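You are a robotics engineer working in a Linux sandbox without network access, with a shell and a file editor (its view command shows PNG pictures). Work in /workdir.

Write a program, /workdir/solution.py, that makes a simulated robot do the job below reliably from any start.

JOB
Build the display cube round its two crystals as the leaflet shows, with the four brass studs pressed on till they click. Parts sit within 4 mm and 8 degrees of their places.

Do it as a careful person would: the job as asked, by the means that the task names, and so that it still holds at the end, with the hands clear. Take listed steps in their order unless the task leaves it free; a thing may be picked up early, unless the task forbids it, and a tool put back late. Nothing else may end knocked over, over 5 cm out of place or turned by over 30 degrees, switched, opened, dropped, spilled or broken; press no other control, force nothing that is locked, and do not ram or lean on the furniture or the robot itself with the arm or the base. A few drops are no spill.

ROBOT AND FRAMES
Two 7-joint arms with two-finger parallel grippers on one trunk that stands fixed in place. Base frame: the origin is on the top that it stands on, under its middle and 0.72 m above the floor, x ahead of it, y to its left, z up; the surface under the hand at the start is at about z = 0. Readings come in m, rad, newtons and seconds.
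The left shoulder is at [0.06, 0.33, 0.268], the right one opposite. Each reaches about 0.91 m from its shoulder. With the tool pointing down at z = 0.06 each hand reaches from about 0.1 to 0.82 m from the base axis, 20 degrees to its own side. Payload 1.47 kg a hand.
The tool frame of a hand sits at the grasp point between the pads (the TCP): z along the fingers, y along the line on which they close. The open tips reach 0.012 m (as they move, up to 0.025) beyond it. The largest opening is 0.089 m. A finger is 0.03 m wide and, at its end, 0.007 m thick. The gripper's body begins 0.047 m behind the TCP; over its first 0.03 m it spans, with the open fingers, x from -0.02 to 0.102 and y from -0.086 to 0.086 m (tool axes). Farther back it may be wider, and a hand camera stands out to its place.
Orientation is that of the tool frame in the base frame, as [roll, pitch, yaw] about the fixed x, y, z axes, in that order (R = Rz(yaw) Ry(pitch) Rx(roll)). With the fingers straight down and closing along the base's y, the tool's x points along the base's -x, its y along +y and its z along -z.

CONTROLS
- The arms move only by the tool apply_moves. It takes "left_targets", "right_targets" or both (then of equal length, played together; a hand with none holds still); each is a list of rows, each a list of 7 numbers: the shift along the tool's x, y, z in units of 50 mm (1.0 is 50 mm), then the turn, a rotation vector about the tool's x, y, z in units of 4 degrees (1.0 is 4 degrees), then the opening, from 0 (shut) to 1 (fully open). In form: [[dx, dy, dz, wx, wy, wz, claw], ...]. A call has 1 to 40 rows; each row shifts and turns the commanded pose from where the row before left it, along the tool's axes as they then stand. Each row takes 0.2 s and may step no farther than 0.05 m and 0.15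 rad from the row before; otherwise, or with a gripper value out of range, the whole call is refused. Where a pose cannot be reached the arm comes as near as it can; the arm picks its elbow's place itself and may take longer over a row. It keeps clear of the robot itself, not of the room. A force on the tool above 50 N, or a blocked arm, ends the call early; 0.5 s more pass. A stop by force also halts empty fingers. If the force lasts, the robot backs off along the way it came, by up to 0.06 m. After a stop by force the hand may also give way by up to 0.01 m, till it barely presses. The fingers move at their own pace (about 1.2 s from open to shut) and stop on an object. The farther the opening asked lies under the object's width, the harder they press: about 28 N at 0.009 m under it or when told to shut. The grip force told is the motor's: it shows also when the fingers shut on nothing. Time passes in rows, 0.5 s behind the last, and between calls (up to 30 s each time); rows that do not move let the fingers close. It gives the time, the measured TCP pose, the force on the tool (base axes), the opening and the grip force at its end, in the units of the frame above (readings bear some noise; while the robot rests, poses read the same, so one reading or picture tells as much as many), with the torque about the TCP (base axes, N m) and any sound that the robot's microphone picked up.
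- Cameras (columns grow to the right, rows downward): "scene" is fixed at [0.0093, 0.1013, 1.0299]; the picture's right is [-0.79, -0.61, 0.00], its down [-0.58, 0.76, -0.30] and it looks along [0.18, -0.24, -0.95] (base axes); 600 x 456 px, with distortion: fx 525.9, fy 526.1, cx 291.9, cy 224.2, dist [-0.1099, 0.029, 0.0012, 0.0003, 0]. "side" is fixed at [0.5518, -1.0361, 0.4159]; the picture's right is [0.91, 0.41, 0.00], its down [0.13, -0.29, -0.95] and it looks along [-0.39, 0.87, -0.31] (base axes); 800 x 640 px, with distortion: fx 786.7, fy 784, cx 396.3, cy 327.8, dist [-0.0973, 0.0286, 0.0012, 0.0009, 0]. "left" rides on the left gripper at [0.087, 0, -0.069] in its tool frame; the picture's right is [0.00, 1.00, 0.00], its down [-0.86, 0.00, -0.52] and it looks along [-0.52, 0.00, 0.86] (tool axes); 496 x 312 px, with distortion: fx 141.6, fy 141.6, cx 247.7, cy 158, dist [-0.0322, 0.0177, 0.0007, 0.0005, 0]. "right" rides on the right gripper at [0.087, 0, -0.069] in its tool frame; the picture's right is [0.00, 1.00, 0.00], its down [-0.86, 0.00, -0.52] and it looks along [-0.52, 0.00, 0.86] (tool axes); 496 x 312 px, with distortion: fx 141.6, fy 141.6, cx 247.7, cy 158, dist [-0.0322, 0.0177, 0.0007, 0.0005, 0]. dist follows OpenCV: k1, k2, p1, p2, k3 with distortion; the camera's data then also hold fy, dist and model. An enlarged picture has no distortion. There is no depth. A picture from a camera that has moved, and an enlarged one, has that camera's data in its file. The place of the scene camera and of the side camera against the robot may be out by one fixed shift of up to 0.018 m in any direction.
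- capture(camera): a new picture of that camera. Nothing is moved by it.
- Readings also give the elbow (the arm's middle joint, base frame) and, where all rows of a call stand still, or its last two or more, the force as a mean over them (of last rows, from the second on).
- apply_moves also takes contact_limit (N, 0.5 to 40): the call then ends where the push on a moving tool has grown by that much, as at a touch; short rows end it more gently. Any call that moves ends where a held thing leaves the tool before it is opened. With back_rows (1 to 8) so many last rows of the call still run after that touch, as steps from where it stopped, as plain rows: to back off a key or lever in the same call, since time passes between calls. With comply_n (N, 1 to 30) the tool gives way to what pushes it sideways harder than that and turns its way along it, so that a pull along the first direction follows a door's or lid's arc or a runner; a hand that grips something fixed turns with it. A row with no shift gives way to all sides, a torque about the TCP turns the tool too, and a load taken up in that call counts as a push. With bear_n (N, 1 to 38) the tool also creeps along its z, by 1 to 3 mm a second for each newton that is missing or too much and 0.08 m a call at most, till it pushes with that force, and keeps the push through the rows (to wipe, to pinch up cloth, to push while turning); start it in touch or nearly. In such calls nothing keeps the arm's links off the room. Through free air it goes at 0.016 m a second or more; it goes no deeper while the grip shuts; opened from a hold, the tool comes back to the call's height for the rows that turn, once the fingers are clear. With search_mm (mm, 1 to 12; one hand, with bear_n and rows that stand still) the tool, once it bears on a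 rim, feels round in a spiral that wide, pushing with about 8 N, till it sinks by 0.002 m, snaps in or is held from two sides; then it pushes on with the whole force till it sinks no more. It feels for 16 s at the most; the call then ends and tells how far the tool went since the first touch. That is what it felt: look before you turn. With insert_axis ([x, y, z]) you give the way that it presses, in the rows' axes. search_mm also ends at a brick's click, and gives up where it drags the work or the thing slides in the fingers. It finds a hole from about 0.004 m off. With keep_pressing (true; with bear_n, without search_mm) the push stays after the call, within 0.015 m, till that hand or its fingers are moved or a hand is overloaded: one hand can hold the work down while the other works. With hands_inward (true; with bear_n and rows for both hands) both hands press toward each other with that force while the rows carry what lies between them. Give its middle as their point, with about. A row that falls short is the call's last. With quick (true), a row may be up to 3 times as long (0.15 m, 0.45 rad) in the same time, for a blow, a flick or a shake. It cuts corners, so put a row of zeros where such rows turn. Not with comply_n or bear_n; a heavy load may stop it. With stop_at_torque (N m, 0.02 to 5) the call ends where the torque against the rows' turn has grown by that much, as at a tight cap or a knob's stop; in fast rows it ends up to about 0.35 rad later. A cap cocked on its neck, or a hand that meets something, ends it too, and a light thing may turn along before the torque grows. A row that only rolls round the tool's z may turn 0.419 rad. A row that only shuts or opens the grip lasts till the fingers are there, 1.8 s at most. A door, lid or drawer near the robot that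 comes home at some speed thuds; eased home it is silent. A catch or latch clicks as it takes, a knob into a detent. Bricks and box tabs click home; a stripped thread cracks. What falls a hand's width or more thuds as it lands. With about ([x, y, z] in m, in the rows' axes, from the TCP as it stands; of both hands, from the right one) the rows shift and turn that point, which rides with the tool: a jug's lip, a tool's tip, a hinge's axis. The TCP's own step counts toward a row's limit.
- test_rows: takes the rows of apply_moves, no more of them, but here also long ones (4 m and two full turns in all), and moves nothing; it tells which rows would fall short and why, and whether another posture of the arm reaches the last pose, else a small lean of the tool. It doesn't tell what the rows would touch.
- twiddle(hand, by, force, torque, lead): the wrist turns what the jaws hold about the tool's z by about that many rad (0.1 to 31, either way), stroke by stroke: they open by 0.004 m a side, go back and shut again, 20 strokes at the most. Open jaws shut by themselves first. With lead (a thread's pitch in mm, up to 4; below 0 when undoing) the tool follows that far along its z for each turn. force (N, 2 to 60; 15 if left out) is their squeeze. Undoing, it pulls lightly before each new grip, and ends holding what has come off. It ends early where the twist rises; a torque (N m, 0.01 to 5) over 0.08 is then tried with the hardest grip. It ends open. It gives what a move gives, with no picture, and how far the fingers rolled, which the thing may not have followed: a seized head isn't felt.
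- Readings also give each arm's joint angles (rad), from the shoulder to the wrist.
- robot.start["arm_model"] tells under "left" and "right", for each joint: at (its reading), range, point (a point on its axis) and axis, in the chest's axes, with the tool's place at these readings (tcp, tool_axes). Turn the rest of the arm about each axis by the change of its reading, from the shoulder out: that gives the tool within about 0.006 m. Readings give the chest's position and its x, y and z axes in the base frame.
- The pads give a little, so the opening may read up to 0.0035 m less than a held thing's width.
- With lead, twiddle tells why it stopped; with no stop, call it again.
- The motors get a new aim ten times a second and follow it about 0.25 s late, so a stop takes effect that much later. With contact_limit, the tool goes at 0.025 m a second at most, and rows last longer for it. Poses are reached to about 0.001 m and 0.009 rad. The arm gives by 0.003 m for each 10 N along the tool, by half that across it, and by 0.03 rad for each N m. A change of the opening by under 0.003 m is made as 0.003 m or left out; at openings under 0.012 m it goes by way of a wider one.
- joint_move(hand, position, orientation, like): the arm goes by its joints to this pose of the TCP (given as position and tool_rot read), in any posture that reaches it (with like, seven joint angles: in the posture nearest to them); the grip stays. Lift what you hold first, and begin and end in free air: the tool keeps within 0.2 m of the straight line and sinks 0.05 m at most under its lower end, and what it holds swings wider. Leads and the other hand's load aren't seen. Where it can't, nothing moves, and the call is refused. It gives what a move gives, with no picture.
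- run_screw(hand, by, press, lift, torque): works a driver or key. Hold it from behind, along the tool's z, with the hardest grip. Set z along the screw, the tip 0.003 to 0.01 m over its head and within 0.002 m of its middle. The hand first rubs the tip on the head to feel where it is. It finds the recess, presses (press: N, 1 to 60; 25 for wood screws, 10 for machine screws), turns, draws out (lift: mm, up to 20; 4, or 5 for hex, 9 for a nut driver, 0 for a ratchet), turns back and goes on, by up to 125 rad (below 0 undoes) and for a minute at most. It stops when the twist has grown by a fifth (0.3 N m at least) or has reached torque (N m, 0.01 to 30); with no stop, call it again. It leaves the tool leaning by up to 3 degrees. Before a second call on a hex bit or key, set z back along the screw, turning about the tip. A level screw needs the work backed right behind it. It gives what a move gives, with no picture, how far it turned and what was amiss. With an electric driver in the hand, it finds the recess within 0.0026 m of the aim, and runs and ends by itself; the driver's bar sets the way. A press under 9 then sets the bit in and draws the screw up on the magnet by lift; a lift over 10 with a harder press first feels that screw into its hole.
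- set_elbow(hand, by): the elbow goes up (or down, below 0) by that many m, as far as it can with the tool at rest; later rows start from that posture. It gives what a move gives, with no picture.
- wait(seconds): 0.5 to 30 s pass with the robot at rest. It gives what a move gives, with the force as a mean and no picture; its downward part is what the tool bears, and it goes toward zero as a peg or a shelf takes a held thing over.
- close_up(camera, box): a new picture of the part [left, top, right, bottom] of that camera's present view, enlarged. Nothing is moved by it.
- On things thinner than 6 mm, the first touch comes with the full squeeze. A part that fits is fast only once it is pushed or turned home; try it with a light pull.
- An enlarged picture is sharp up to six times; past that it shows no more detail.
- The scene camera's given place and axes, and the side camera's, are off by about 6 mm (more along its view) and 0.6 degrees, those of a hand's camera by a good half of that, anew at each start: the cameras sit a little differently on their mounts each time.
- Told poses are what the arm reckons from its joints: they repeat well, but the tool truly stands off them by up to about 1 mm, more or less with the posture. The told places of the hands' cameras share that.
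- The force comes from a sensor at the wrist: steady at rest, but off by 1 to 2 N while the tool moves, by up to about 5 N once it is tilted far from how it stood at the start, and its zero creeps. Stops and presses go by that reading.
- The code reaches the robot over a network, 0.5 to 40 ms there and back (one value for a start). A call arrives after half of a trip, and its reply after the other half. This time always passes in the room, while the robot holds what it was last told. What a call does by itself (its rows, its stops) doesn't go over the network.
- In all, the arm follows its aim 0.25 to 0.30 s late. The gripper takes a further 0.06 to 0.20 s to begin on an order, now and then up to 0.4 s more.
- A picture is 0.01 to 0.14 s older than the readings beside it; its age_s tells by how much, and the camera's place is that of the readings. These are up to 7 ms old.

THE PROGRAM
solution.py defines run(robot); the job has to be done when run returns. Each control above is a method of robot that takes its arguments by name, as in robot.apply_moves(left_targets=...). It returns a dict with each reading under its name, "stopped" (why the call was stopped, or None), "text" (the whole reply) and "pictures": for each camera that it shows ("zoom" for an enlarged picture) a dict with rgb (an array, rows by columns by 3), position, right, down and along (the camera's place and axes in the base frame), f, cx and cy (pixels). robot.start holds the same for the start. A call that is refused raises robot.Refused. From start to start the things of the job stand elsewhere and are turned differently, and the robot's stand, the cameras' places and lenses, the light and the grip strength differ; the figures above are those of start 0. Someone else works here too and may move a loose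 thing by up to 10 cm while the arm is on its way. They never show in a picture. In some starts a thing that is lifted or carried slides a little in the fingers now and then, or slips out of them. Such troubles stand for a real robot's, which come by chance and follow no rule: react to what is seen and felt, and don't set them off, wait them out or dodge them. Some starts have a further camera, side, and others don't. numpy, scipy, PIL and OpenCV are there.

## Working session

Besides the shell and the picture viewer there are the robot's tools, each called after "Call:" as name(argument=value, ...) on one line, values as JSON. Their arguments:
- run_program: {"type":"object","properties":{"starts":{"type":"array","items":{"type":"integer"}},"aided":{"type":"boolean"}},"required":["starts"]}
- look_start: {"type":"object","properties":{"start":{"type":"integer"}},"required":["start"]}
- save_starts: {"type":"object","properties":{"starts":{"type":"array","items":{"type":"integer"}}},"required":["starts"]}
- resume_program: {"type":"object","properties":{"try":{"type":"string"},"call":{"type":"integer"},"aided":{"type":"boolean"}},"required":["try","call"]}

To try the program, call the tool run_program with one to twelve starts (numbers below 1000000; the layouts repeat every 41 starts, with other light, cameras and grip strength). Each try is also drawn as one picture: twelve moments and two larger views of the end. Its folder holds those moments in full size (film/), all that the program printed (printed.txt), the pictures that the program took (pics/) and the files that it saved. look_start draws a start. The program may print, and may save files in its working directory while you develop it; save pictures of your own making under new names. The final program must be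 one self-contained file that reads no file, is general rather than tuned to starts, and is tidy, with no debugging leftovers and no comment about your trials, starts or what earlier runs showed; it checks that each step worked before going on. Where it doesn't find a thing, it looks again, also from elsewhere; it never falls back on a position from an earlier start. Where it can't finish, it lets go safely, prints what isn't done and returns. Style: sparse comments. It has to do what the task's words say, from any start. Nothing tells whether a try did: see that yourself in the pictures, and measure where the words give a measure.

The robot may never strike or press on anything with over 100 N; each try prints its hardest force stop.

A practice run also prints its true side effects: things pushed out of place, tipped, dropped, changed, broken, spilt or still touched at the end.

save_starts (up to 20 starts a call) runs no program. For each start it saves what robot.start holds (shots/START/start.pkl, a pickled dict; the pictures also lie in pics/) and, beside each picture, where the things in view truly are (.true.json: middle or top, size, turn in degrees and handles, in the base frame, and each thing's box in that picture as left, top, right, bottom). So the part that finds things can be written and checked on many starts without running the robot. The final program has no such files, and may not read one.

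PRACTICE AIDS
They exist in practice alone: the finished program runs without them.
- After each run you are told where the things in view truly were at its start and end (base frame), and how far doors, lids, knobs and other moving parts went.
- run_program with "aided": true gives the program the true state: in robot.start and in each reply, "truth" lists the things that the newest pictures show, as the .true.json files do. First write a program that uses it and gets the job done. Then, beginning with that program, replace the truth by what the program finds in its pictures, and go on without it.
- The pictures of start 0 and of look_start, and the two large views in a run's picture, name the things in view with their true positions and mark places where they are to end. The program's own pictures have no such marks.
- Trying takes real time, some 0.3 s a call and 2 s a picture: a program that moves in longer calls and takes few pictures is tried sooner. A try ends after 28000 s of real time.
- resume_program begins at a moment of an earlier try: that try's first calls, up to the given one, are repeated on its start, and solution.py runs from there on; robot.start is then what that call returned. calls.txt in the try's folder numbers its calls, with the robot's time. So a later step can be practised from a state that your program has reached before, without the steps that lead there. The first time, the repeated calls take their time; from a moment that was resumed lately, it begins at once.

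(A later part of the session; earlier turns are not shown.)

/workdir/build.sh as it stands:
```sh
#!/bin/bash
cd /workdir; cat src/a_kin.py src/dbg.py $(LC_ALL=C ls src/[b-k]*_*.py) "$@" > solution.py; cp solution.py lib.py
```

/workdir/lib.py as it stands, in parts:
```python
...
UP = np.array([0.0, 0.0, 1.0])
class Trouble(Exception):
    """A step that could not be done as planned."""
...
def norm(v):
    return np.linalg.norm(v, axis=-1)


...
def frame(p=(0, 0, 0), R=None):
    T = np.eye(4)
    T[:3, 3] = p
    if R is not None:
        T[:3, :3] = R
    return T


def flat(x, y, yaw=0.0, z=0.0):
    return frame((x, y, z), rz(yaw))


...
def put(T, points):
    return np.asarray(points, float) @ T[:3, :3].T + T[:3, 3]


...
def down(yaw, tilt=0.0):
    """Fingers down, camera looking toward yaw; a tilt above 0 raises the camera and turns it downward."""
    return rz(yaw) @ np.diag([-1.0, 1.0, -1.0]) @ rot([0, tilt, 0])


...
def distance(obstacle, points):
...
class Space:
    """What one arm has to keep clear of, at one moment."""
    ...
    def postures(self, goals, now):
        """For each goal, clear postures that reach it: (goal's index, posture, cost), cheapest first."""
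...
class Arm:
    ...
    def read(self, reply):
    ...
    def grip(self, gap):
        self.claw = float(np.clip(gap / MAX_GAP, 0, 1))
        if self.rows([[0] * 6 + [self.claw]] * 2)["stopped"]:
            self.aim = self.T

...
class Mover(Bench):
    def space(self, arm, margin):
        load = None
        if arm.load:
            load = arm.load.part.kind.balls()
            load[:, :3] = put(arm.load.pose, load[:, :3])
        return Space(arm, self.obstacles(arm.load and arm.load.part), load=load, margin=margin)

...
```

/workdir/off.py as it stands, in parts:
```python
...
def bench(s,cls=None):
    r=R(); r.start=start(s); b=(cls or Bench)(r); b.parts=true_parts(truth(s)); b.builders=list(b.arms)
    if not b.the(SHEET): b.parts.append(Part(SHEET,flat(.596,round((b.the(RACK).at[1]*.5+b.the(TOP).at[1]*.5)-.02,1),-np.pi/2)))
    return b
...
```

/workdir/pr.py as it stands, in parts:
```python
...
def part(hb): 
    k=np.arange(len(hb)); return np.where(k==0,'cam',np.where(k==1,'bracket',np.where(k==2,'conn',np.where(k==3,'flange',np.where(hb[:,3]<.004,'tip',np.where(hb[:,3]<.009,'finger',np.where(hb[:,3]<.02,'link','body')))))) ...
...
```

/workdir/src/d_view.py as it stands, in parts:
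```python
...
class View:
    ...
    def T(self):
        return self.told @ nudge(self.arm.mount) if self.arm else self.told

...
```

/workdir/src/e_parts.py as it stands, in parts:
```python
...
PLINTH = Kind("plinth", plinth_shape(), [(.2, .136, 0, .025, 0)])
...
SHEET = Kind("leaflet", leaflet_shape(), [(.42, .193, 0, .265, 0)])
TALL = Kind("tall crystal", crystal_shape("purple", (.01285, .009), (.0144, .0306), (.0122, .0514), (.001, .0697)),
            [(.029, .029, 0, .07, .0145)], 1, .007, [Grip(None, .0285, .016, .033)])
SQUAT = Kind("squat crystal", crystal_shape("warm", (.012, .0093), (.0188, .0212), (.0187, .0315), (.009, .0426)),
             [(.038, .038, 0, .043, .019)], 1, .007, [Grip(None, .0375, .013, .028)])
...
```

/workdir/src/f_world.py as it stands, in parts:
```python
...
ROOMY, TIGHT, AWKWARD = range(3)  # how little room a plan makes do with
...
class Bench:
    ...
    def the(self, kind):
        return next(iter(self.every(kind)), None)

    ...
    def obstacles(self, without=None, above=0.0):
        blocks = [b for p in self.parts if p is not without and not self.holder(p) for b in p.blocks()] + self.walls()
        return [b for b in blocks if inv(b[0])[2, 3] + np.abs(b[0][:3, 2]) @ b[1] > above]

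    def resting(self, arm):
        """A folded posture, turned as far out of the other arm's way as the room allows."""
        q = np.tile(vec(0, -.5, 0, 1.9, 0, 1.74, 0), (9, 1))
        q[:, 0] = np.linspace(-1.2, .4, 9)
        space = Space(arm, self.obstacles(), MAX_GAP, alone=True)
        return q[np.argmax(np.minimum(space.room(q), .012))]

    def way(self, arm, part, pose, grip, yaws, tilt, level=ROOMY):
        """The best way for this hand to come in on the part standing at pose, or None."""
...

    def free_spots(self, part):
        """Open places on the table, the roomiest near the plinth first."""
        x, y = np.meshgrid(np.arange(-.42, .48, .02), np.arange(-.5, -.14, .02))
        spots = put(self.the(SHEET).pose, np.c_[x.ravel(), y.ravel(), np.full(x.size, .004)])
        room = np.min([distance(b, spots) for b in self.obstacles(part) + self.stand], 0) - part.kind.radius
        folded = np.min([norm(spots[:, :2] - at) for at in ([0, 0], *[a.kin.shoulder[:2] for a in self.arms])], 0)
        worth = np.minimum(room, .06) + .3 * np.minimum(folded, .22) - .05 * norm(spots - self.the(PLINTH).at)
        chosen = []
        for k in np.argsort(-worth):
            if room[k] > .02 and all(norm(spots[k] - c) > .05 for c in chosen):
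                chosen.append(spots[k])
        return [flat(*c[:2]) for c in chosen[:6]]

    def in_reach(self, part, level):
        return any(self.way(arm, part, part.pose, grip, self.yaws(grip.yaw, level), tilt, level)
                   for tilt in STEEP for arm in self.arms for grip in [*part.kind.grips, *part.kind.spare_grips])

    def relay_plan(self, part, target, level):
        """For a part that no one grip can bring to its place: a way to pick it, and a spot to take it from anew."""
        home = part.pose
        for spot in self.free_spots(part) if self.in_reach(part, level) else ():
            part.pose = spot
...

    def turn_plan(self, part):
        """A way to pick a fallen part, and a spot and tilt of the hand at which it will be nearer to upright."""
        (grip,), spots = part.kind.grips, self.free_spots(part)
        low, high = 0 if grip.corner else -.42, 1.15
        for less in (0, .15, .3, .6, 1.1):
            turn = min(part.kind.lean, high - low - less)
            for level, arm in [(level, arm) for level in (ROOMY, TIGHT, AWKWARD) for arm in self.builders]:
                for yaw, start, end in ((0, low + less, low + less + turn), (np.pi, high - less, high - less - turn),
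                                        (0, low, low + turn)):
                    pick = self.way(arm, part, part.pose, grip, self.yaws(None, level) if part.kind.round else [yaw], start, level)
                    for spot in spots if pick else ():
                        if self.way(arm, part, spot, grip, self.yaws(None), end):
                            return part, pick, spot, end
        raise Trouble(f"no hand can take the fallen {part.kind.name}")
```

```bash
cd /workdir && cat src/e_parts.py src/c_arm.py src/dbg.py
```

```text
# ---------------------------------------------------------------- the kit

FLOOR, RIM = .018, .04  # heights of the plinth's top and of its channels
RING_X, RING_Y = .031, -.008
SIDE_X, BACK_Y, TAB_Y = .0782, .0555, .032
GLASS, PANE_HEIGHT, MIRROR_HEIGHT = .005, .1, .112
CLIP_BODY, CLIP_TOP = .016, .03
RACK_FLOOR = .01
SLOTS = [flat(0, .1, np.pi / 2, RACK_FLOOR), flat(-.04, -.05, 0, RACK_FLOOR), flat(.04, -.05, 0, RACK_FLOOR)]
LEAFLET = frame((0, -.0955, 0), rot([1.08, 0, 0]))  # its face: x across, y up the page


def plinth_shape():
    slab = brick(.199, .135, 0, FLOOR)
    channels = [brick(.012, .0976, FLOOR, RIM, x=x) for x in (-SIDE_X, SIDE_X)]
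    channels.append(brick(.1366, .012, FLOOR, RIM, y=BACK_Y))
    edges = slab.edges("any", lowest=1)[:4] + [e for c in channels for e in loop(c.rings[1], "bright")]
    for x in (-RING_X, RING_X):
        edges += loop(circle(.0172, .0251, x, RING_Y), "bright") + loop(circle(.0135, .0251, x, RING_Y), "bright", -1)
    return Shape(channels + [slab], edges, .0031)


def crystal_shape(cue, *profile):
    body = turned(*profile)
    return Shape([body, turned((.0125, 0), (.0125, .009))], body.edges(cue, lowest=1), .002)


def stud_shape():
    body = turned((.00615, 0), (.008, .0021), (.008, .011), (.0055, .0157))
    return Shape([body], body.edges("warm") + loop(body.rings[-1], "any"), .0012)


def clip_shape():
    body = brick(.0132, .02, 0, CLIP_BODY)
    pin = turned((.0025, CLIP_BODY), (.0025, .026), (.0008, CLIP_TOP))
    return Shape([body, pin], body.edges("any", lowest=1) + loop(body.rings[1], "any") + pin.edges("any", lowest=3)
                 + loop(circle(.0008, CLIP_TOP, n=8), "any"), .001)


def pane_shape(length, height, tabs_at=()):
    tabs = [Solid(oblong(GLASS, .012, height, y=y), oblong(GLASS, .012, .1076, y=y), oblong(.003, .01, .1088, y=y))
            for y in tabs_at]
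    pane = brick(GLASS, length, .024, height)
    edges = [e for tab in tabs for e in tab.edges("teal", lowest=1)] + loop(pane.rings[1], "teal")
    return Shape(tabs, edges + pane.edges("teal", lowest=2), .002, [pane]) if tabs else Shape([pane], edges, .0025)


def foot_shape(kind):
    pane = brick(GLASS, kind.body[0][1], 0, PANE_HEIGHT)
    return Shape([pane], pane.edges("teal"), .004, least=12)


def top_shape():
    pane, knob = brick(.188, .104, 0, GLASS), turned((.008, GLASS), (.01, .01), (.01, .025), (.008, .027))
    edges = pane.edges("teal") + loop(knob.rings[-1], "any")
    edges += [e for x in (-.078, .078) for y in (-TAB_Y, TAB_Y) for e in loop(circle(.0061, GLASS, x, y), "bright", -1)]
    return Shape([knob], edges, .004, [pane])


def rack_shape():
    board = brick(.19, .26, 0, RACK_FLOOR)
    rims = [put(T, oblong(GLASS, *size)) for T, size in zip(SLOTS, ((.13, MIRROR_HEIGHT), *[(.09, PANE_HEIGHT)] * 2))]
    return Shape([board], board.edges("warm") + [e for rim in rims for e in loop(rim, "teal")], .006)


def leaflet_shape():
    page, normal = put(LEAFLET, oblong(.421, .299, 0, y=.1495)), LEAFLET[:3, 2]
    edges = [(a, b, normal, normal, np.cross(b - a, normal), False, "any") for a, b in zip(page, np.roll(page, -1, 0))]
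    return Shape([], edges, .012, [Solid(oblong(.42, .193, 0), oblong(.42, .01, .265, y=.05))])


class Kind:
    """body: boxes as size x, size y, from z, to z, rounding; depth: how far the part sinks into its place."""

    def __init__(self, name, shape, body, count=1, depth=0.0, grips=(), spare_grips=()):
        self.name, self.shape, self.body, self.count = name, shape, body, count
        self.depth, self.grips, self.spare_grips = depth, grips, spare_grips
        self.height = max(b[3] for b in body)
        self.radius = max(np.hypot(b[0] / 2 - b[4], b[1] / 2 - b[4]) + b[4] for b in body)
        self.round = body[0][4] > 0
        self.upright_pane = self.height > .1 > self.radius
        self.lift = max(self.height + .015, .06)
        self.tilts = (0, .25, -.25, .5) if self.upright_pane else (0, .2, -.2)
        self.base, self.forms, self.lean = self, [self], 0.0

    def may_lie(self, cue, middle, rests, marks=()):
        """Adds the ways in which it rests after a fall (lean and roll, in degrees), as kinds with the foot toward x."""
        body, *others = self.shape.solids
        edges = [*body.edges(cue, not self.round), *(e for solid in others for e in solid.edges("any")), *marks]
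        for lean, roll in np.radians(rests):
            R = rot([0, -lean, 0]) @ rz(roll)
            T = frame((middle * np.sin(lean), 0, -(self.shape.corners @ R[2]).min()), R)
            shape = Shape([solid.tipped(T) for solid in self.shape.solids], tipped(T, edges), .0012)
            (x, y, z), inverted = np.abs(shape.corners).max(0), lean > 3
            grip = Grip(None if inverted else ALONG, 2 * y, .0015, put(T, middle * UP)[2], middle < .01)
            form = Kind(self.name, shape, [(2 * x, 2 * y, 0, z, y * inverted)], grips=[grip])
            form.base, form.lean, form.lift = self, lean, self.lift
            self.forms.append(form)

    def balls(self):
        grids = [np.meshgrid(*[np.linspace(a, b, int((b - a) / .02) + 2)
                               for a, b in ((-x / 2 + r / 2, x / 2 - r / 2), (-y / 2 + r / 2, y / 2 - r / 2),
                                            (z0 + .004, z1))], [.0085]) for x, y, z0, z1, r in self.body]
        return np.vstack([np.stack(g, -1).reshape(-1, 4) for g in grids])


# The hand's yaw on the part (None for any), the part's width there, heights of the finger tips and the grip's middle,
# and whether that is always at the fingers' far corner.
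Grip = namedtuple("Grip", "yaw width tips hold corner", defaults=[False])
ACROSS, ALONG = np.pi / 2, 0.0

PLINTH = Kind("plinth", plinth_shape(), [(.2, .136, 0, .025, 0)])
CUBE = Kind("cube", PLINTH.shape, [(.188, .124, 0, .16, 0)])
RACK = Kind("rack", rack_shape(), [(.19, .26, 0, .028, 0)])
SHEET = Kind("leaflet", leaflet_shape(), [(.42, .193, 0, .265, 0)])
TALL = Kind("tall crystal", crystal_shape("purple", (.01285, .009), (.0144, .0306), (.0122, .0514), (.001, .0697)),
            [(.029, .029, 0, .07, .0145)], 1, .007, [Grip(None, .0285, .016, .033)])
SQUAT = Kind("squat crystal", crystal_shape("warm", (.012, .0093), (.0188, .0212), (.0187, .0315), (.009, .0426)),
             [(.038, .038, 0, .043, .019)], 1, .007, [Grip(None, .0375, .013, .028)])
MIRROR = Kind("mirror", pane_shape(.13, MIRROR_HEIGHT), [(GLASS, .13, 0, MIRROR_HEIGHT, 0)], 1, .022,
              [Grip(ACROSS, GLASS, .076, .096)])
SIDE = Kind("side pane", pane_shape(.09, PANE_HEIGHT, (-TAB_Y, TAB_Y)), [(GLASS, .09, 0, .109, 0)], 2, .022,
            [Grip(ACROSS, GLASS, .066, .086)])
CLIP = Kind("clip", clip_shape(), [(.0132, .02, 0, CLIP_BODY, 0), (.005, .005, 0, CLIP_TOP, .0025)], 4, .009,
            [Grip(ACROSS, .0132, .003, .01), Grip(ALONG, .02, .003, .01)], [Grip(None, .005, .018, .024)])
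TOP = Kind("top pane", top_shape(), [(.188, .104, 0, GLASS, 0), (.02, .02, 0, .027, .01)], 1, .014,
           [Grip(ACROSS, .022, .008, .018)], [Grip(None, .022, .008, .018)])
STUD = Kind("stud", stud_shape(), [(.016, .016, 0, .016, .008)], 4, .009, [Grip(None, .016, .0025, .009)])
TALL.may_lie("purple", .033, [(86, 0), (96, 0)])
SQUAT.may_lie("warm", .026, [(73, 0), (90, 0), (131, 0), (180, 0)])
CLIP.may_lie("any", .008, [(90, 0), (90, 90)])
STUD.may_lie("warm", .0065, [(49, 0), (90, 0), (118, 0), (180, 0)],
             loop(circle(.0055, .0157), "any") + tipped(nudge(np.pi * np.eye(6)[3]), loop(circle(.0033, 0), "bright", -1)))


class Part:
    def __init__(self, kind, pose):
        self.kind, self.pose = kind, pose
        self.placed = False

    @property
    def at(self):
        return self.pose[:3, 3]

    def corners(self):
        return put(self.pose, self.kind.shape.corners)

    def blocks(self):
        T = self.pose
        if self.kind is SHEET:
            return [block(T @ LEAFLET, (0, .14, -.076), (.43, .33, .16))]
        blocks = [block(T, (0, 0, (z0 + z1) / 2), (x, y, z1 - z0), r) for x, y, z0, z1, r in self.kind.body]
        if self.kind is PLINTH:
            blocks += [block(T, (x, 0, RIM / 2), (.012, .097, RIM)) for x in (-SIDE_X, SIDE_X)]
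            blocks += [block(T, (0, BACK_Y, RIM / 2), (.136, .012, RIM))]
        return blocks


def grasp(grip, yaw, tilt):
    """The tool's pose in the part's frame; a tilted hand takes a low part nearer to the fingers' lower corner."""
    R = down(yaw, tilt)
    aside = .009 * (1 if grip.corner else np.clip(tilt / .5, -1, 1) * (grip.hold - grip.tips < .014))
    back = (grip.hold - grip.tips - (.015 - abs(aside)) * np.sin(abs(tilt))) / np.cos(tilt)
    return frame(grip.hold * UP - R @ vec(-aside, 0, tip_of(grip.width) - back), R)


JOINT_STIFFNESS = 950.0
TOOL_GIVE = vec(.00015, .00015, .0003)


class Arm:
    def __init__(self, robot, name):
        self.robot, self.name = robot, name
        self.kin = Kinematics(name, robot.start)
        self.other = self.stand = self.guard = self.load = None
        self.mount, self.bias = np.zeros(6), np.zeros(3)
        self.shunned, self.heard = [], ""
        self.read(robot.start)
        self.aim = self.T
        self.claw = self.gap / MAX_GAP
        self.lens = robot.start["pictures"][name]
        self.eye = inv(self.T) @ View(self.lens).T

    def read(self, reply):
        def get(key):
            return np.array(reply[f"{self.name}_{key}"], float)

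        self.T = frame(get("position") - self.bias, Rotation.from_euler("xyz", get("tool_rot")).as_matrix())
        self.q, self.force, self.gap = get("joint angles"), get("force"), float(get("finger_gap"))
        self.reply = reply
        return self.listen(reply)

    def listen(self, reply):
        self.heard += "".join(line for line in reply["text"].lower().splitlines() if line.startswith("heard"))
        [log("   ", line) for line in reply["text"].splitlines() if line.startswith("heard")]  # DEBUG
        return reply

    def stands(self, posture):
        return norm(np.diff(self.kin.balls([self.q, posture])[0][:, LINK > 2], axis=0)).max() < .05

    def body(self, q=None):
        """The arm and its gripper as balls: x, y, z, radius."""
        centres, T = self.kin.balls(self.q if q is None else q)
        grip = hand_balls(self.gap)
        return np.vstack([np.c_[centres[0], LINK_BALLS[:, 4]],
                          np.c_[put(T[0], grip[:, :3]), grip[:, 3]][grip[:, 3] > .008]])

    def rows(self, rows, **options):
        return self.read(self.robot.apply_moves(**{self.name + "_targets": rows}, **options))

    def steer(self, goal, step, rest=0, **options):
        start = self.aim
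        n = int(max(norm(goal[:3, 3] - start[:3, 3]) / step, norm(turn_between(start, goal)) / .1)) + 1
        n = min(n, 40 - rest)
        poses = [between(start, goal, k / n) for k in range(n + 1)] + [goal] * rest
        rows = [[*((inv(a) @ b)[:3, 3] / .05), *(turn_between(a, b) / np.radians(4)), self.claw]
                for a, b in zip(poses, poses[1:])]
        self.aim = self.unloaded(self.T, self.force) if self.rows(rows, **options)["stopped"] else goal

    def glide(self, goal, step=.02, **options):
        """A straight move; tells whether it ran to its end."""
        self.steer(goal, step, **options)
        return self.arrived(goal)

    def settle(self, goal):
        """A short move in free air that makes good what it misses its goal by."""
        if self.glide(goal, step=.006) and norm((self.T - goal)[:2, 3]) < .0009:
            return
        self.aim = self.T
        self.glide(goal, step=.006)

    def arrived(self, goal):
        there = norm(self.T[:3, 3] - goal[:3, 3]) < .002 + .0004 * norm(self.force)
        there = there and norm(turn_between(self.T, goal)) < .03 and not self.reply["stopped"]
        self.aim = goal if there else self.T
        return there

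    def swing(self, path, space):
        """Follows joint-space waypoints in pieces short enough to be nearly straight; tells whether it arrived."""
        for a, b in zip(path, path[1:]):
            for n in range(1, 12):
                q = np.linspace(a, b, 2 * n + 1)
                p = self.kin.fk(q)[:, :3, 3]
                if norm(p[1::2] - (p[:-1:2] + p[2::2]) / 2).max() < .025 and np.abs(b - a)[:6].max() / n < 1:
                    break
            for like in q[2::2]:
                goal = self.kin.fk(like)
                try:
                    self.read(self.robot.joint_move(
                        hand=self.name, position=goal[:3, 3].tolist(), like=like.tolist(),
                        orientation=Rotation.from_matrix(goal[:3, :3]).as_euler("xyz").tolist()))
                except self.robot.Refused as refusal:
                    log("REFUSED", refusal, self.q, like)  # DEBUG
                    if space.slide(self.q, goal) is None:
                        return False
                    self.glide(moved(goal, -self.bias))
                if not self.arrived(moved(goal, -self.bias)) or not self.stands(like):
                    log("SWING OFF", self.reply["stopped"], like, self.q)  # DEBUG
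                    return False
        return True

    def grip(self, gap):
        self.claw = float(np.clip(gap / MAX_GAP, 0, 1))
        if self.rows([[0] * 6 + [self.claw]] * 2)["stopped"]:
            self.aim = self.T

    def unloaded(self, T, force):
        """The aim at which the springy arm stands at T while it bears this force."""
        poses = self.kin.fk(self.q + np.vstack([np.zeros(7), 1e-4 * np.eye(7)]))
        J = np.hstack([poses[1:, :3, 3] - poses[0, :3, 3], rotvec(poses[1:, :3, :3] @ poses[0, :3, :3].T)]) / 1e-4
        give = J.T @ J[:, :3] @ force / JOINT_STIFFNESS
        give[:3] += T[:3, :3] @ (TOOL_GIVE * (force @ T[:3, :3]))
        return frame(T[:3, 3] - give[:3], rot(-give[3:]) @ T[:3, :3])

    def press(self, pose, force):
        """Bears straight down with about this force, over pose and at the height that the hand has reached."""
        self.steer(self.unloaded(moved(pose, (self.T[2, 3] - pose[2, 3]) * UP), force * UP), .002, 2)

    def bear_down(self, pose, force):
        """Presses till the hand sinks no farther."""
        for _ in range(9):
            height = self.T[2, 3]
            self.press(pose, force)
            if height - self.T[2, 3] < .0005:
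                break

    def feel_in(self, force):
        self.rows([[0] * 6 + [self.claw]] * 8, bear_n=force, insert_axis=(-self.T[2, :3]).tolist(), search_mm=3)
        self.aim = self.unloaded(self.T, self.force)

    def holding(self):
        return -.004 < self.gap - self.load.way.grip.width < .003 and self.gap > .0015

    def view(self, box=None):
        if box is None:
            return View(self.listen(self.robot.capture(camera=self.name))["pictures"][self.name], self)
        return View(self.listen(self.robot.close_up(camera=self.name, box=box))["pictures"]["zoom"], self)

    def camera_at(self, T):
        """What the camera would see with the tool at T, without a picture."""
        view = View(self.lens, self)
        view.told, view.tool = T @ self.eye, T
        return view

    def zoom(self, points):
        """An enlarged picture that holds all the points."""
        return self.view(self.camera_at(self.T).box_round(points))

np.set_printoptions(precision=4,suppress=True,linewidth=170)  # DEBUG
def log(*a):  # DEBUG
    with open('log.txt','a') as f: print(*a,file=f)  # DEBUG
TRUTH=[[]]  # DEBUG
class Spy:  # DEBUG
    def __init__(s,robot): s.robot=robot; s.note(robot.start)  # DEBUG
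    def note(s,r):  # DEBUG
        th=r.get('truth',[]); th=[t for v in th.values() for t in v] if isinstance(th,dict) else th  # DEBUG
        TRUTH[0]=th+[dict(o,old=1) for o in TRUTH[0] if not any(t['name']==o['name'] and norm(vec(*t['centre'])-o['centre'])<.012 for t in th)][:40]; return r  # DEBUG
    def __getattr__(s,n): return getattr(s.robot,n)  # DEBUG
    def close_up(s,**k): return s.note(s.robot.close_up(**k))  # DEBUG
    def capture(s,**k): return s.note(s.robot.capture(**k))  # DEBUG
def tell(robot,name):  # DEBUG
    th=[t for c in ('scene','left','right') for t in robot.capture(camera=c).get('truth',[]) if t['name']==TN.get(name,name)]  # DEBUG
    log('  TRUTH',name,sorted({(tuple(t['centre']),t['tilt']) for t in th}))  # DEBUG
TN={'plinth':'cube plinth','mirror':'mirror pane','clip':'chrome clip','stud':'brass stud','rack':'pane holder'}  # DEBUG
def terr(kind,pose):  # DEBUG
    c=put(pose,[0,0,kind.height/2 if kind.name!='plinth' else .02]); T=[t for t in TRUTH[0] if t['name']==TN.get(kind.name,kind.name)]  # DEBUG
    if not T: return ''  # DEBUG
    t=min(T,key=lambda t:norm(t['centre']-c)); return '%s%s t%d'%('OLD' if 'old' in t else 'TRUE',np.round((t['centre']-c)@pose[:3,:3]*1e3,1),t['tilt'])  # DEBUG
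def mm(T): return '[%.1f %.1f %.1f | %.1f %.1f %.1f]'%(*(T[:3,3]*1e3),*np.degrees(Rotation.from_matrix(T[:3,:3]).as_euler('xyz')))  # DEBUG
SNAP=[0]  # DEBUG
def snap(name,view,*items):  # DEBUG
    import pickle  # DEBUG
    im=view.rgb[...,::-1].copy()  # DEBUG
    for shape,pose in items:  # DEBUG
        for p in shape.shown(view,pose)[1]: cv2.circle(im,tuple(int(x) for x in p*16),10,(0,0,255),-1,cv2.LINE_AA,4)  # DEBUG
    SNAP[0]+=1; cv2.putText(im,'%d %s'%(SNAP[0],name),(4,14),0,.5,(0,255,255),1); cv2.imwrite('s%03d_%s.jpg'%(SNAP[0],name.replace(' ','_')),im)  # DEBUG
    d={k:v for k,v in view.__dict__.items() if k not in('cache','arm')}; d['mount']=view.arm.mount.copy() if view.arm else None; d['hand']=view.arm.name if view.arm else None; d['poses']=[p for _,p in items]  # DEBUG
    pickle.dump(d,open('s%03d.pkl'%SNAP[0],'wb'))  # DEBUG
def keep(name,looks):  # DEBUG
    import pickle  # DEBUG
    pickle.dump([({k:v for k,v in l.view.__dict__.items() if k not in('cache','arm')},l.view.arm and l.view.arm.name,l.table) for l in looks],open(name+'.pkl','wb'))  # DEBUG
```

```bash
cd /workdir && cat src/b_plan.py && cat off.py lg.sh
```

```text
def tip_of(gap):
    """How far the finger tips reach past the TCP."""
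    return np.sqrt(.055 ** 2 - (gap / 2 - .009) ** 2) - .030


def hand_balls(gap):
    tip, half = tip_of(gap), gap / 2
    wide = gap / MAX_GAP
    elbow = vec(.046 + .031 * wide, -.047 - .025 * wide ** 2)
    balls = [[.086, 0, -.079, .021], [.058, 0, -.102, .012], [-.04, 0, -.103, .026], [0, 0, -.15, .043]]
    for s in (-1, 1):
        balls += [[x, s * (half + .0035), tip - .0038, .0038] for x in (-.012, -.004, .004, .012)]
        balls += [[x, s * (half + .0085), tip - z, .0085] for x in (-.007, .007) for z in (.016, .03, .044)]
        balls += [[0, s * elbow[0], elbow[1], .013],
                  [0, s * (elbow[0] + half + .012) / 2, (elbow[1] + tip - .047) / 2, .013],
                  [0, s * .017, -.112, .04], [.008, s * .025, -.07, .028], [-.008, s * .025, -.07, .028]]
    return vec(*balls)


def block(T, centre, size, round_=0.0):
    """An obstacle: a box with its upright edges rounded."""
    return inv(T @ frame(centre)), vec(*size) / 2, round_


def drum(T, z0, z1, radius):
    return block(T, (0, 0, (z0 + z1) / 2), (2 * radius, 2 * radius, z1 - z0), radius)


def distance(obstacle, points):
    back, half, r = obstacle
    d = np.abs(put(back, points)) - half
    x, y = d[..., 0] + r, d[..., 1] + r
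    side = np.hypot(np.maximum(x, 0), np.maximum(y, 0)) + np.minimum(np.maximum(x, y), 0) - r
    z = d[..., 2]
    return np.hypot(np.maximum(side, 0), np.maximum(z, 0)) + np.minimum(np.maximum(side, z), 0)


def stand_blocks(shoulders):
    blocks = [drum(frame(), 0, .047, .049), drum(frame(), 0, .09, .04),
              block(frame(), (-.008, 0, .1), (.17, .054, .026), .005),
              drum(frame((.006, 0, .1), rot([0, -.22, 0])), 0, .8, .023),
              block(frame(), (-.13, 0, .8), (.16, .2, .16))]
    for x, y, _ in shoulders:
        blocks += [drum(flat(x, y), 0, .17, .048), drum(flat(x, y), 0, .013, .064),
                   block(flat(x, y), (-.06, 0, .03), (.07, .055, .04))]
    return blocks


def guard_balls(shoulders):
    """The zones round the arms' feet that the robot itself won't let a hand into."""
    return np.vstack([vec([.017, 0, .06, .07], [.009, 0, .13, .061], [.005, 0, .16, .061], [.003, 0, .19, .064])
                      + [x, y, 0, 0] for x, y, _ in shoulders])


# ---------------------------------------------------------------- motion

MAX_GAP = .0888
JOINT_MARGIN = .16


class Space:
    """What one arm has to keep clear of, at one moment."""

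    def __init__(self, arm, things, gap=None, load=None, margin=.004, other=None, alone=False):
        self.kin, self.things, self.margin = arm.kin, things, margin
        self.stand, self.guard, self.shunned = arm.stand, arm.guard, arm.shunned
        self.hand = hand_balls(arm.gap if gap is None else gap)
        self.fingers = len(self.hand)
        if load is not None:
            self.hand = np.vstack([self.hand, load])
        self.other = vec([0, 0, 9, 0]) if alone else arm.other.body(other)

    def hand_points(self, T):
        return np.einsum("nij,kj->nki", T[:, :3, :3], self.hand[:, :3]) + T[:, None, :3, 3]

    @staticmethod
    def apart(points, radii, blocks):
        room = np.full(len(points), 1.0)
        low, high = points.min((0, 1)), points.max((0, 1))
        for b in blocks:
            if distance(b, (low + high) / 2) < norm(high - low) / 2 + .12:
                room = np.minimum(room, (distance(b, points) - radii).min(1))
        return room

    def hand_room(self, T):
        """Clearance of the gripper and its load beyond the margin; below 0 is too close."""
        points, r = self.hand_points(T), self.hand[:, 3]
        spare = np.where(r > .01, .004, 0) + self.margin
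        floor = (points[..., 2] - r - np.where(r > .01, .008, 0))[:, :self.fingers].min(1)
        if self.margin > .005:
            floor = np.minimum(floor, (points[..., 2] - r).min(1) - self.margin)
        guarded = norm(points[:, :self.fingers, None] - self.guard[:, :3]) - self.guard[:, 3] - r[:self.fingers, None]
        return np.minimum.reduce([self.apart(points, r + spare, self.things),
                                  self.apart(points, r + spare + .001, self.stand),
                                  guarded.min((1, 2)) - min(self.margin, .006) + .0015,
                                  np.where(floor > 0, 1, floor)])

    def room(self, q):
        q = np.atleast_2d(q)
        links, T = self.kin.balls(q)
        r = LINK_BALLS[:, 4]
        big = self.hand[:, 3] > .008
        moving = np.concatenate([links, self.hand_points(T)[:, big]], 1)
        size = np.r_[r, self.hand[big, 3]]
        index = np.r_[LINK, np.full(big.sum(), 7)]
        arm = LINK >= 2
        rooms = [self.hand_room(T), links[:, arm, 2].min(1) - .08,
                 self.apart(links[:, arm], r[arm] + .012, self.things),
                 self.apart(links[:, arm], r[arm] + .008, self.stand),
                 (norm(moving[:, :, None] - self.other[:, :3]) - size[:, None] - self.other[:, 3]).min((1, 2)) - .024]
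        for near, far in ((LINK <= 2, index >= 5), (LINK == 1, index == 4), ((LINK == 3) | (LINK == 4), index == 7)):
            gaps = norm(links[:, near, None] - moving[:, None, far]) - r[near, None] - size[far]
            rooms.append(gaps.min((1, 2)) - .021)
        return np.minimum.reduce(rooms)

    def postures(self, goals, now):
        """For each goal, clear postures that reach it: (goal's index, posture, cost), cheapest first."""
        if not len(goals):
            return []
        kin = self.kin
        seeds, owner = [], []
        for i, T in enumerate(goals):
            x, y, _ = (put(T, [0, 0, -.24]) - kin.shoulder) * kin.mirror
            heading, reach = np.arctan2(y, x), np.hypot(x, y)
            lean, bend = np.interp(reach, [.1, .4, .7], [-.6, .1, 1.1]), np.interp(reach, [.1, .4, .7], [2.8, 2.1, .7])
            trials = [[heading - s, lean, s, bend, 0, 1.2, 0] for s in (0, .7, -.7)]
            trials += [[heading - s * .6, .9, s * 1.7, bend, -s * .9, 1.5, 0] for s in (1, -1)]
            seeds += trials + [now]
            owner += [i] * (len(trials) + 1)
        seeds, owner = np.array(seeds), np.array(owner)
        goals = np.array(goals)[owner]
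        seeds[:, 0] = np.clip(wrap(seeds[:, 0]), -2.8, 2.8)
        rel = kin.fk(seeds)[:, :3, :3].transpose(0, 2, 1) @ goals[:, :3, :3]
        roll = np.arctan2(rel[:, 1, 0] - rel[:, 0, 1], rel[:, 0, 0] + rel[:, 1, 1])
        seeds[:, 6] = np.clip(wrap(seeds[:, 6] + roll * kin.mirror[1]), -2.8, 2.8)
        q, ok = kin.ik(goals, seeds, slack=JOINT_MARGIN)
        ok &= (q[:, 3] > .5) & (q[:, 3] < 2.8) & (np.abs(q[:, 4]) < 2.2) & (np.abs(q[:, 2]) < 2.4) & (np.abs(q[:, 5]) > .15)
        for posture in self.shunned:
            ok &= np.abs(q - posture).max(1) > .3
        q, owner = q[ok], owner[ok]
        if not len(q):
            return []
        room = self.room(q)
        edge = np.minimum(q - kin.low, kin.high - q).min(1)
        cost = (.06 * np.abs(q - now) @ vec(1, 1, 1, 1, .6, .6, .4) + .15 * np.abs(q[:, 2]) + .1 * np.abs(q[:, 4])
                + 25 * np.maximum(.025 - room, 0) + 2 * np.maximum(.4 - edge, 0) + np.maximum(.9 - q[:, 3], 0))
        return [(owner[k], q[k], cost[k]) for k in np.argsort(cost) if room[k] > 0]

    def slide(self, q, goal):
        """The posture after a straight move to goal, or None if that isn't clear."""
        start = self.kin.fk(q)
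        steps = int(max(norm(goal[:3, 3] - start[:3, 3]) / .015, norm(turn_between(start, goal)) / .1)) + 1
        path = []
        for k in range(1, steps + 1):
            new, ok = self.kin.ik(between(start, goal, k / steps), q, steps=12, slack=0)
            if not ok[0] or np.abs(new[0] - q).max() > .3:
                return None
            q = new[0]
            path.append(q)
        path = np.array(path)
        edge = np.minimum(path - self.kin.low, self.kin.high - path).min()
        return q if edge > JOINT_MARGIN - .05 and q[3] > .4 and self.room(path).min() > 0 else None

    def route(self, start, goal, rng):
        """Clear joint-space waypoints from start to goal, or None."""
        ends = np.minimum(self.room([start, goal]), 0) - .0005
        lowest = min(self.kin.fk([start, goal])[:, 2, 3].min() - .015, .2)

        def clear(a, b):
            n = int(np.abs(b - a) @ vec(.7, .7, .4, .5, .25, .3, .1) / .02) + 2
            q = np.linspace(a, b, n)
            need = np.minimum(np.where(norm(q - start) < .5, ends[0], 0), np.where(norm(q - goal) < .5, ends[1], 0))
            T = self.kin.fk(q)
            if T[:, 2, 2].max() > .3 or T[:, 2, 3].min() < lowest:
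                return False
            return all((self.room(q[k::4]) >= need[k::4]).all() for k in range(min(4, n)))

        def shorten(path):
            out = [path[0]]
            while len(path) > 1:
                k = next(k for k in range(len(path) - 1, 0, -1) if k == 1 or clear(path[0], path[k]))
                out.append(path[k])
                path = path[k:]
            return out

        def raised(q, dz):
            up, ok = self.kin.ik(moved(self.kin.fk(q), dz * UP), q, slack=JOINT_MARGIN)
            return up[0] if ok[0] else q

        if clear(start, goal):
            return [start, goal]
        for height in (.12, .18, .24, .32):
            path = [start, *(raised(q, max(height - self.kin.fk(q)[2, 3], 0)) for q in (start, goal)), goal]
            if all(clear(a, b) for a, b in zip(path, path[1:])):
                return shorten(path)
        trees = [([start], [-1]), ([goal], [-1])]
        low = np.maximum(np.minimum(start, goal) - .9, self.kin.low + JOINT_MARGIN)
        high = np.minimum(np.maximum(start, goal) + .9, self.kin.high - JOINT_MARGIN)

        def grow(tree, target, reach):
            k = int(np.argmin(norm(np.array(tree[0]) - target)))
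            d = target - tree[0][k]
            new = tree[0][k] + d * min(1, reach / (norm(d) + 1e-9))
            if self.room(new)[0] <= 0 or not clear(tree[0][k], new):
                return False
            tree[0].append(new)
            tree[1].append(k)
            return True

        def trace(tree):
            k, path = len(tree[0]) - 1, []
            while k >= 0:
                path.append(tree[0][k])
                k = tree[1][k]
            return path

        for n in range(700):
            a, b = trees[n % 2], trees[1 - n % 2]
            if grow(a, rng.uniform(low, high), rng.choice([.3, .6, 1.2])) and grow(b, a[0][-1], 99):
                return shorten(trace(trees[0])[::-1] + trace(trees[1])[1:])
        return None


def turn_between(A, B):
    return rotvec(A[:3, :3].T @ B[:3, :3])


def between(A, B, t):
    return frame(A[:3, 3] + t * (B[:3, 3] - A[:3, 3]), A[:3, :3] @ rot(t * turn_between(A, B)))
import time,sys
from dev import *
import lib
from lib import *
class R: pass
NAMES={'cube plinth':PLINTH,'tall crystal':TALL,'squat crystal':SQUAT,'mirror pane':MIRROR,'side pane':SIDE,'chrome clip':CLIP,'top pane':TOP,'brass stud':STUD,'display cube leaflet':SHEET,'pane holder':RACK}
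def true_parts(th):
    P=[]
    for t in th:
        k=NAMES.get(t['name'])
        if k is None or any(p.kind is k and norm(p.at[:2]-t['centre'][:2])<.005 for p in P): continue
        P.append(Part(k,flat(*t['centre'][:2],np.radians(t['yaw'])+(np.pi/2 if k is MIRROR else 0),t['foot_top_z'][0])))
    g=lambda k:[p for p in P if p.kind is k]
    if not g(RACK):
        m=g(MIRROR)[0]; d=m.pose[:3,0]*np.sign(m.pose[:3,0]@(m.at-g(SIDE)[0].at)); c=m.at-.1*d
        P.append(Part(RACK,flat(c[0],c[1],np.arctan2(d[1],d[0])-np.pi/2)))
    return P
def bench(s,cls=None):
    r=R(); r.start=start(s); b=(cls or Bench)(r); b.parts=true_parts(truth(s)); b.builders=list(b.arms)
    if not b.the(SHEET): b.parts.append(Part(SHEET,flat(.596,round((b.the(RACK).at[1]*.5+b.the(TOP).at[1]*.5)-.02,1),-np.pi/2)))
    return b
def places(b):
    P=b.the(PLINTH).pose
    o=[(TALL,flat(-RING_X,RING_Y,0,FLOOR)),(SQUAT,flat(RING_X,RING_Y,0,FLOOR)),(MIRROR,flat(0,BACK_Y,np.pi/2,FLOOR))]+[(SIDE,flat(x,0,0,FLOOR)) for x in(-SIDE_X,SIDE_X)]
    o+=[(CLIP,flat(x,y,0,.118)) for x in(-SIDE_X,SIDE_X) for y in(-TAB_Y,TAB_Y)]+[(TOP,flat(0,0,0,.134))]+[(STUD,flat(x,y,0,.139)) for x in(-SIDE_X,SIDE_X) for y in(-TAB_Y,TAB_Y)]
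    return [(k,P@T) for k,T in o]
if __name__=='__main__':
  for s in map(int,sys.argv[1:]):
    b=bench(s,Job); t0=time.time(); out=[]
    for a in b.arms: a.q=b.resting(a)
    ns=[len(b.stations(a)) for a in b.arms]; b.builders=[a for a,n in zip(b.arms,ns) if n>=4]; out.append(str(ns))
    for k,T in places(b):
        ps=sorted([p for p in b.every(k) if not p.placed],key=lambda p:norm(p.at-T[:3,3])); p=ps[0]
        try: p,w,spot=b.plan(ps,T); tag=('' if spot is None else '*')+('W' if w.opening>.08 else '')+('!' if w.opening-w.grip.width<.01 else '')+('p' if w.grip in k.spare_grips else '')
        except Trouble: w=None
        out.append(f"{k.name[0]}{tag}{w.arm.name[0].upper()}{w.tilt or ''}" if w else f"{k.name[:2]}:FAIL{p.at[:2].round(3)}")
        p.pose,p.placed=T,True
    print(s,' '.join(out),'%.0fs'%(time.time()-t0),flush=True)
def kept(run,s,n,b):
    arms={a.name:a for a in b.arms}; out=[]
    for d,hand,table in pickle.load(open(f'/workdir/runs/{run:03d}_start{s}/look{n}.pkl','rb')):
        v=View.__new__(View); v.__dict__.update(d); v.cache={}; v.arm=arms.get(hand); op=v.open
        l=Look(v,vec([0,0,9,0]),table); v.open=op; out.append(l)
    return out
#!/bin/bash
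sed -E 's/: the force on the tool changed.*//; s/stopped in row ([0-9]+) \((left|right) hand\)/stop\1/; s/-0\.0\b/0/g; s/\b0\.0\b/0/g; s/ +/ /g; s/\[ /[/g' /workdir/runs/$1/log.txt | cut -c1-${W:-170}
```

```bash
cd /workdir && python - <<'E'
import re
p='src/f_world.py'; s=open(p).read()
a=s.index("    def free_spots"); b=s.index("    def in_reach")
s=s[:a]+'''    def free_spots(self, part):
        """Open places on the table, first those that a hand can come to in the most ways."""
        x, y = np.meshgrid(np.arange(-.42, .48, .02), np.arange(-.5, -.14, .02))
        spots = put(self.the(SHEET).pose, np.c_[x.ravel(), y.ravel(), np.full(x.size, .004)])
        things = self.obstacles(part)
        room = np.min([distance(b, spots) for b in things + self.stand], 0) - part.kind.radius
        folded = np.min([norm(spots[:, :2] - at) for at in ([0, 0], *[a.kin.shoulder[:2] for a in self.arms])], 0)
        worth = np.minimum(room, .06) + .3 * np.minimum(folded, .22) - .05 * norm(spots - self.the(PLINTH).at)
        chosen = []
        for k in np.argsort(-worth):
            if room[k] > .02 and len(chosen) < 12 and all(norm(spots[k] - spots[c]) > .05 for c in chosen):
                chosen.append(k)
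        turns = [down(yaw, tilt) for yaw in self.yaws(None)[::2] for tilt in (-.3, 0, .5, .9)]
        spaces = [Space(arm, things, .05, other=self.resting(arm.other)) for arm in self.builders]
        for k in chosen:
            goals = [frame(spots[k] + .03 * UP, R) for R in turns]
            ways = {i for space in spaces for i, _, _ in space.postures(goals, self.resting(self.arms[0]))}
            worth[k] += .15 * len(ways) / len(turns)
        return [flat(*spots[k, :2]) for k in sorted(chosen, key=lambda k: -worth[k])[:6]]

'''+s[b:]
a=s.index("    def turn_plan")
s=s[:a]+'''    def turn_plan(self, part):
        """A way to pick a fallen part, and a spot and tilt of the hand at which it will be nearer to upright."""
        (grip,), spots = part.kind.grips, self.free_spots(part)
        tilts = np.linspace(0 if grip.corner else -.42, 1.08, 7)
        turns = {(a, np.clip(b - a, -part.kind.lean, part.kind.lean)) for a in tilts for b in tilts if a != b}
        for start, turn in sorted(turns, key=lambda t: (-round(abs(t[1]), 3), t[1] < 0, abs(t[0]))):
            for level, arm in [(level, arm) for level in (ROOMY, TIGHT, AWKWARD) for arm in self.builders]:
                yaws = self.yaws(None, level) if part.kind.round else [np.pi * (turn < 0)]
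                pick = self.way(arm, part, part.pose, grip, yaws, start, level)
                for spot in spots[:3] if pick else ():
                    if self.way(arm, part, spot, grip, self.yaws(None), start + turn):
                        return part, pick, spot, start + turn
        raise Trouble(f"no hand can take the fallen {part.kind.name}")
'''
open(p,'w').write(s)
E
./build.sh; cat > /tmp/fs.py <<'E'
import sys; sys.path.insert(0,'/workdir')
from off import *
for s in (9,7,2,17,1):
    b=bench(s,Job)
    for a in b.arms: a.q=b.resting(a)
    p=b.the(SQUAT); t=time.time(); sp=b.free_spots(p); print(s,[tuple(T[:2,3].round(2)) for T in sp],round(time.time()-t,1))
    for f in SQUAT.forms[1:]+TALL.forms[1:2]:
      for at in ((.215,-.48),tuple(sp[0][:2,3])):
        p.kind=f; p.pose=flat(*at,1.); t=time.time()
        try: _,w,spot,e=b.turn_plan(p); print('  ',round(np.degrees(f.lean)),at[0].__round__(2),w.arm.name,round(w.tilt,2),round(e,2),spot[:2,3].round(2),round(time.time()-t,1))
        except Trouble as e: print('  ',round(np.degrees(f.lean)),at,e,round(time.time()-t,1))
    if s==7: break
E
python /tmp/fs.py | sed 's/np.float64//g'
```

```text
9 [((0.43), (-0.3)), ((0.41), (0.08)), ((0.41), (-0.04)), ((0.44), (-0.48)), ((0.21), (-0.2)), ((0.42), (0.14))] 1.4
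   73 0.21 left 0.83 1.08 [0.41 0.08] 7.2
   73 0.43 right -0.42 0.85 [ 0.43 -0.3 ] 1.4
   90 0.21 left 0.83 1.08 [0.41 0.08] 6.5
   90 0.43 right -0.42 1.08 [ 0.43 -0.3 ] 1.4
   131 0.21 left 0.83 1.08 [0.41 0.08] 7.1
   131 0.43 right -0.42 1.08 [ 0.43 -0.3 ] 1.5
   180 0.21 right -0.42 1.08 [ 0.43 -0.3 ] 1.4
   180 0.43 left -0.42 1.08 [0.41 0.08] 1.6
   86 0.21 left 0.83 1.08 [0.41 0.08] 6.8
   86 0.43 right -0.42 1.08 [ 0.43 -0.3 ] 1.5
7 [((0.28), (-0.12)), ((0.38), (-0.34)), ((0.44), (-0.34)), ((0.4), (0.52)), ((0.32), (-0.34)), ((0.44), (-0.0))] 1.2
   73 0.21 left 0.83 1.08 [ 0.38 -0.36] 3.7
   73 0.28 left -0.17 1.08 [ 0.38 -0.36] 2.0
   90 0.21 left 0.83 1.08 [ 0.4  -0.36] 3.5
   90 0.28 left -0.17 1.08 [ 0.4  -0.36] 1.6
   131 0.21 left 0.83 1.08 [ 0.38 -0.36] 3.6
   131 0.28 left -0.17 1.08 [ 0.38 -0.36] 1.8
   180 0.21 right -0.42 1.08 [ 0.28 -0.12] 1.5
   180 0.28 left -0.42 1.08 [ 0.38 -0.34] 1.4
   86 0.21 left 0.83 1.08 [ 0.28 -0.12] 3.7
   86 0.28 left -0.42 1.08 [ 0.28 -0.12] 1.4
```

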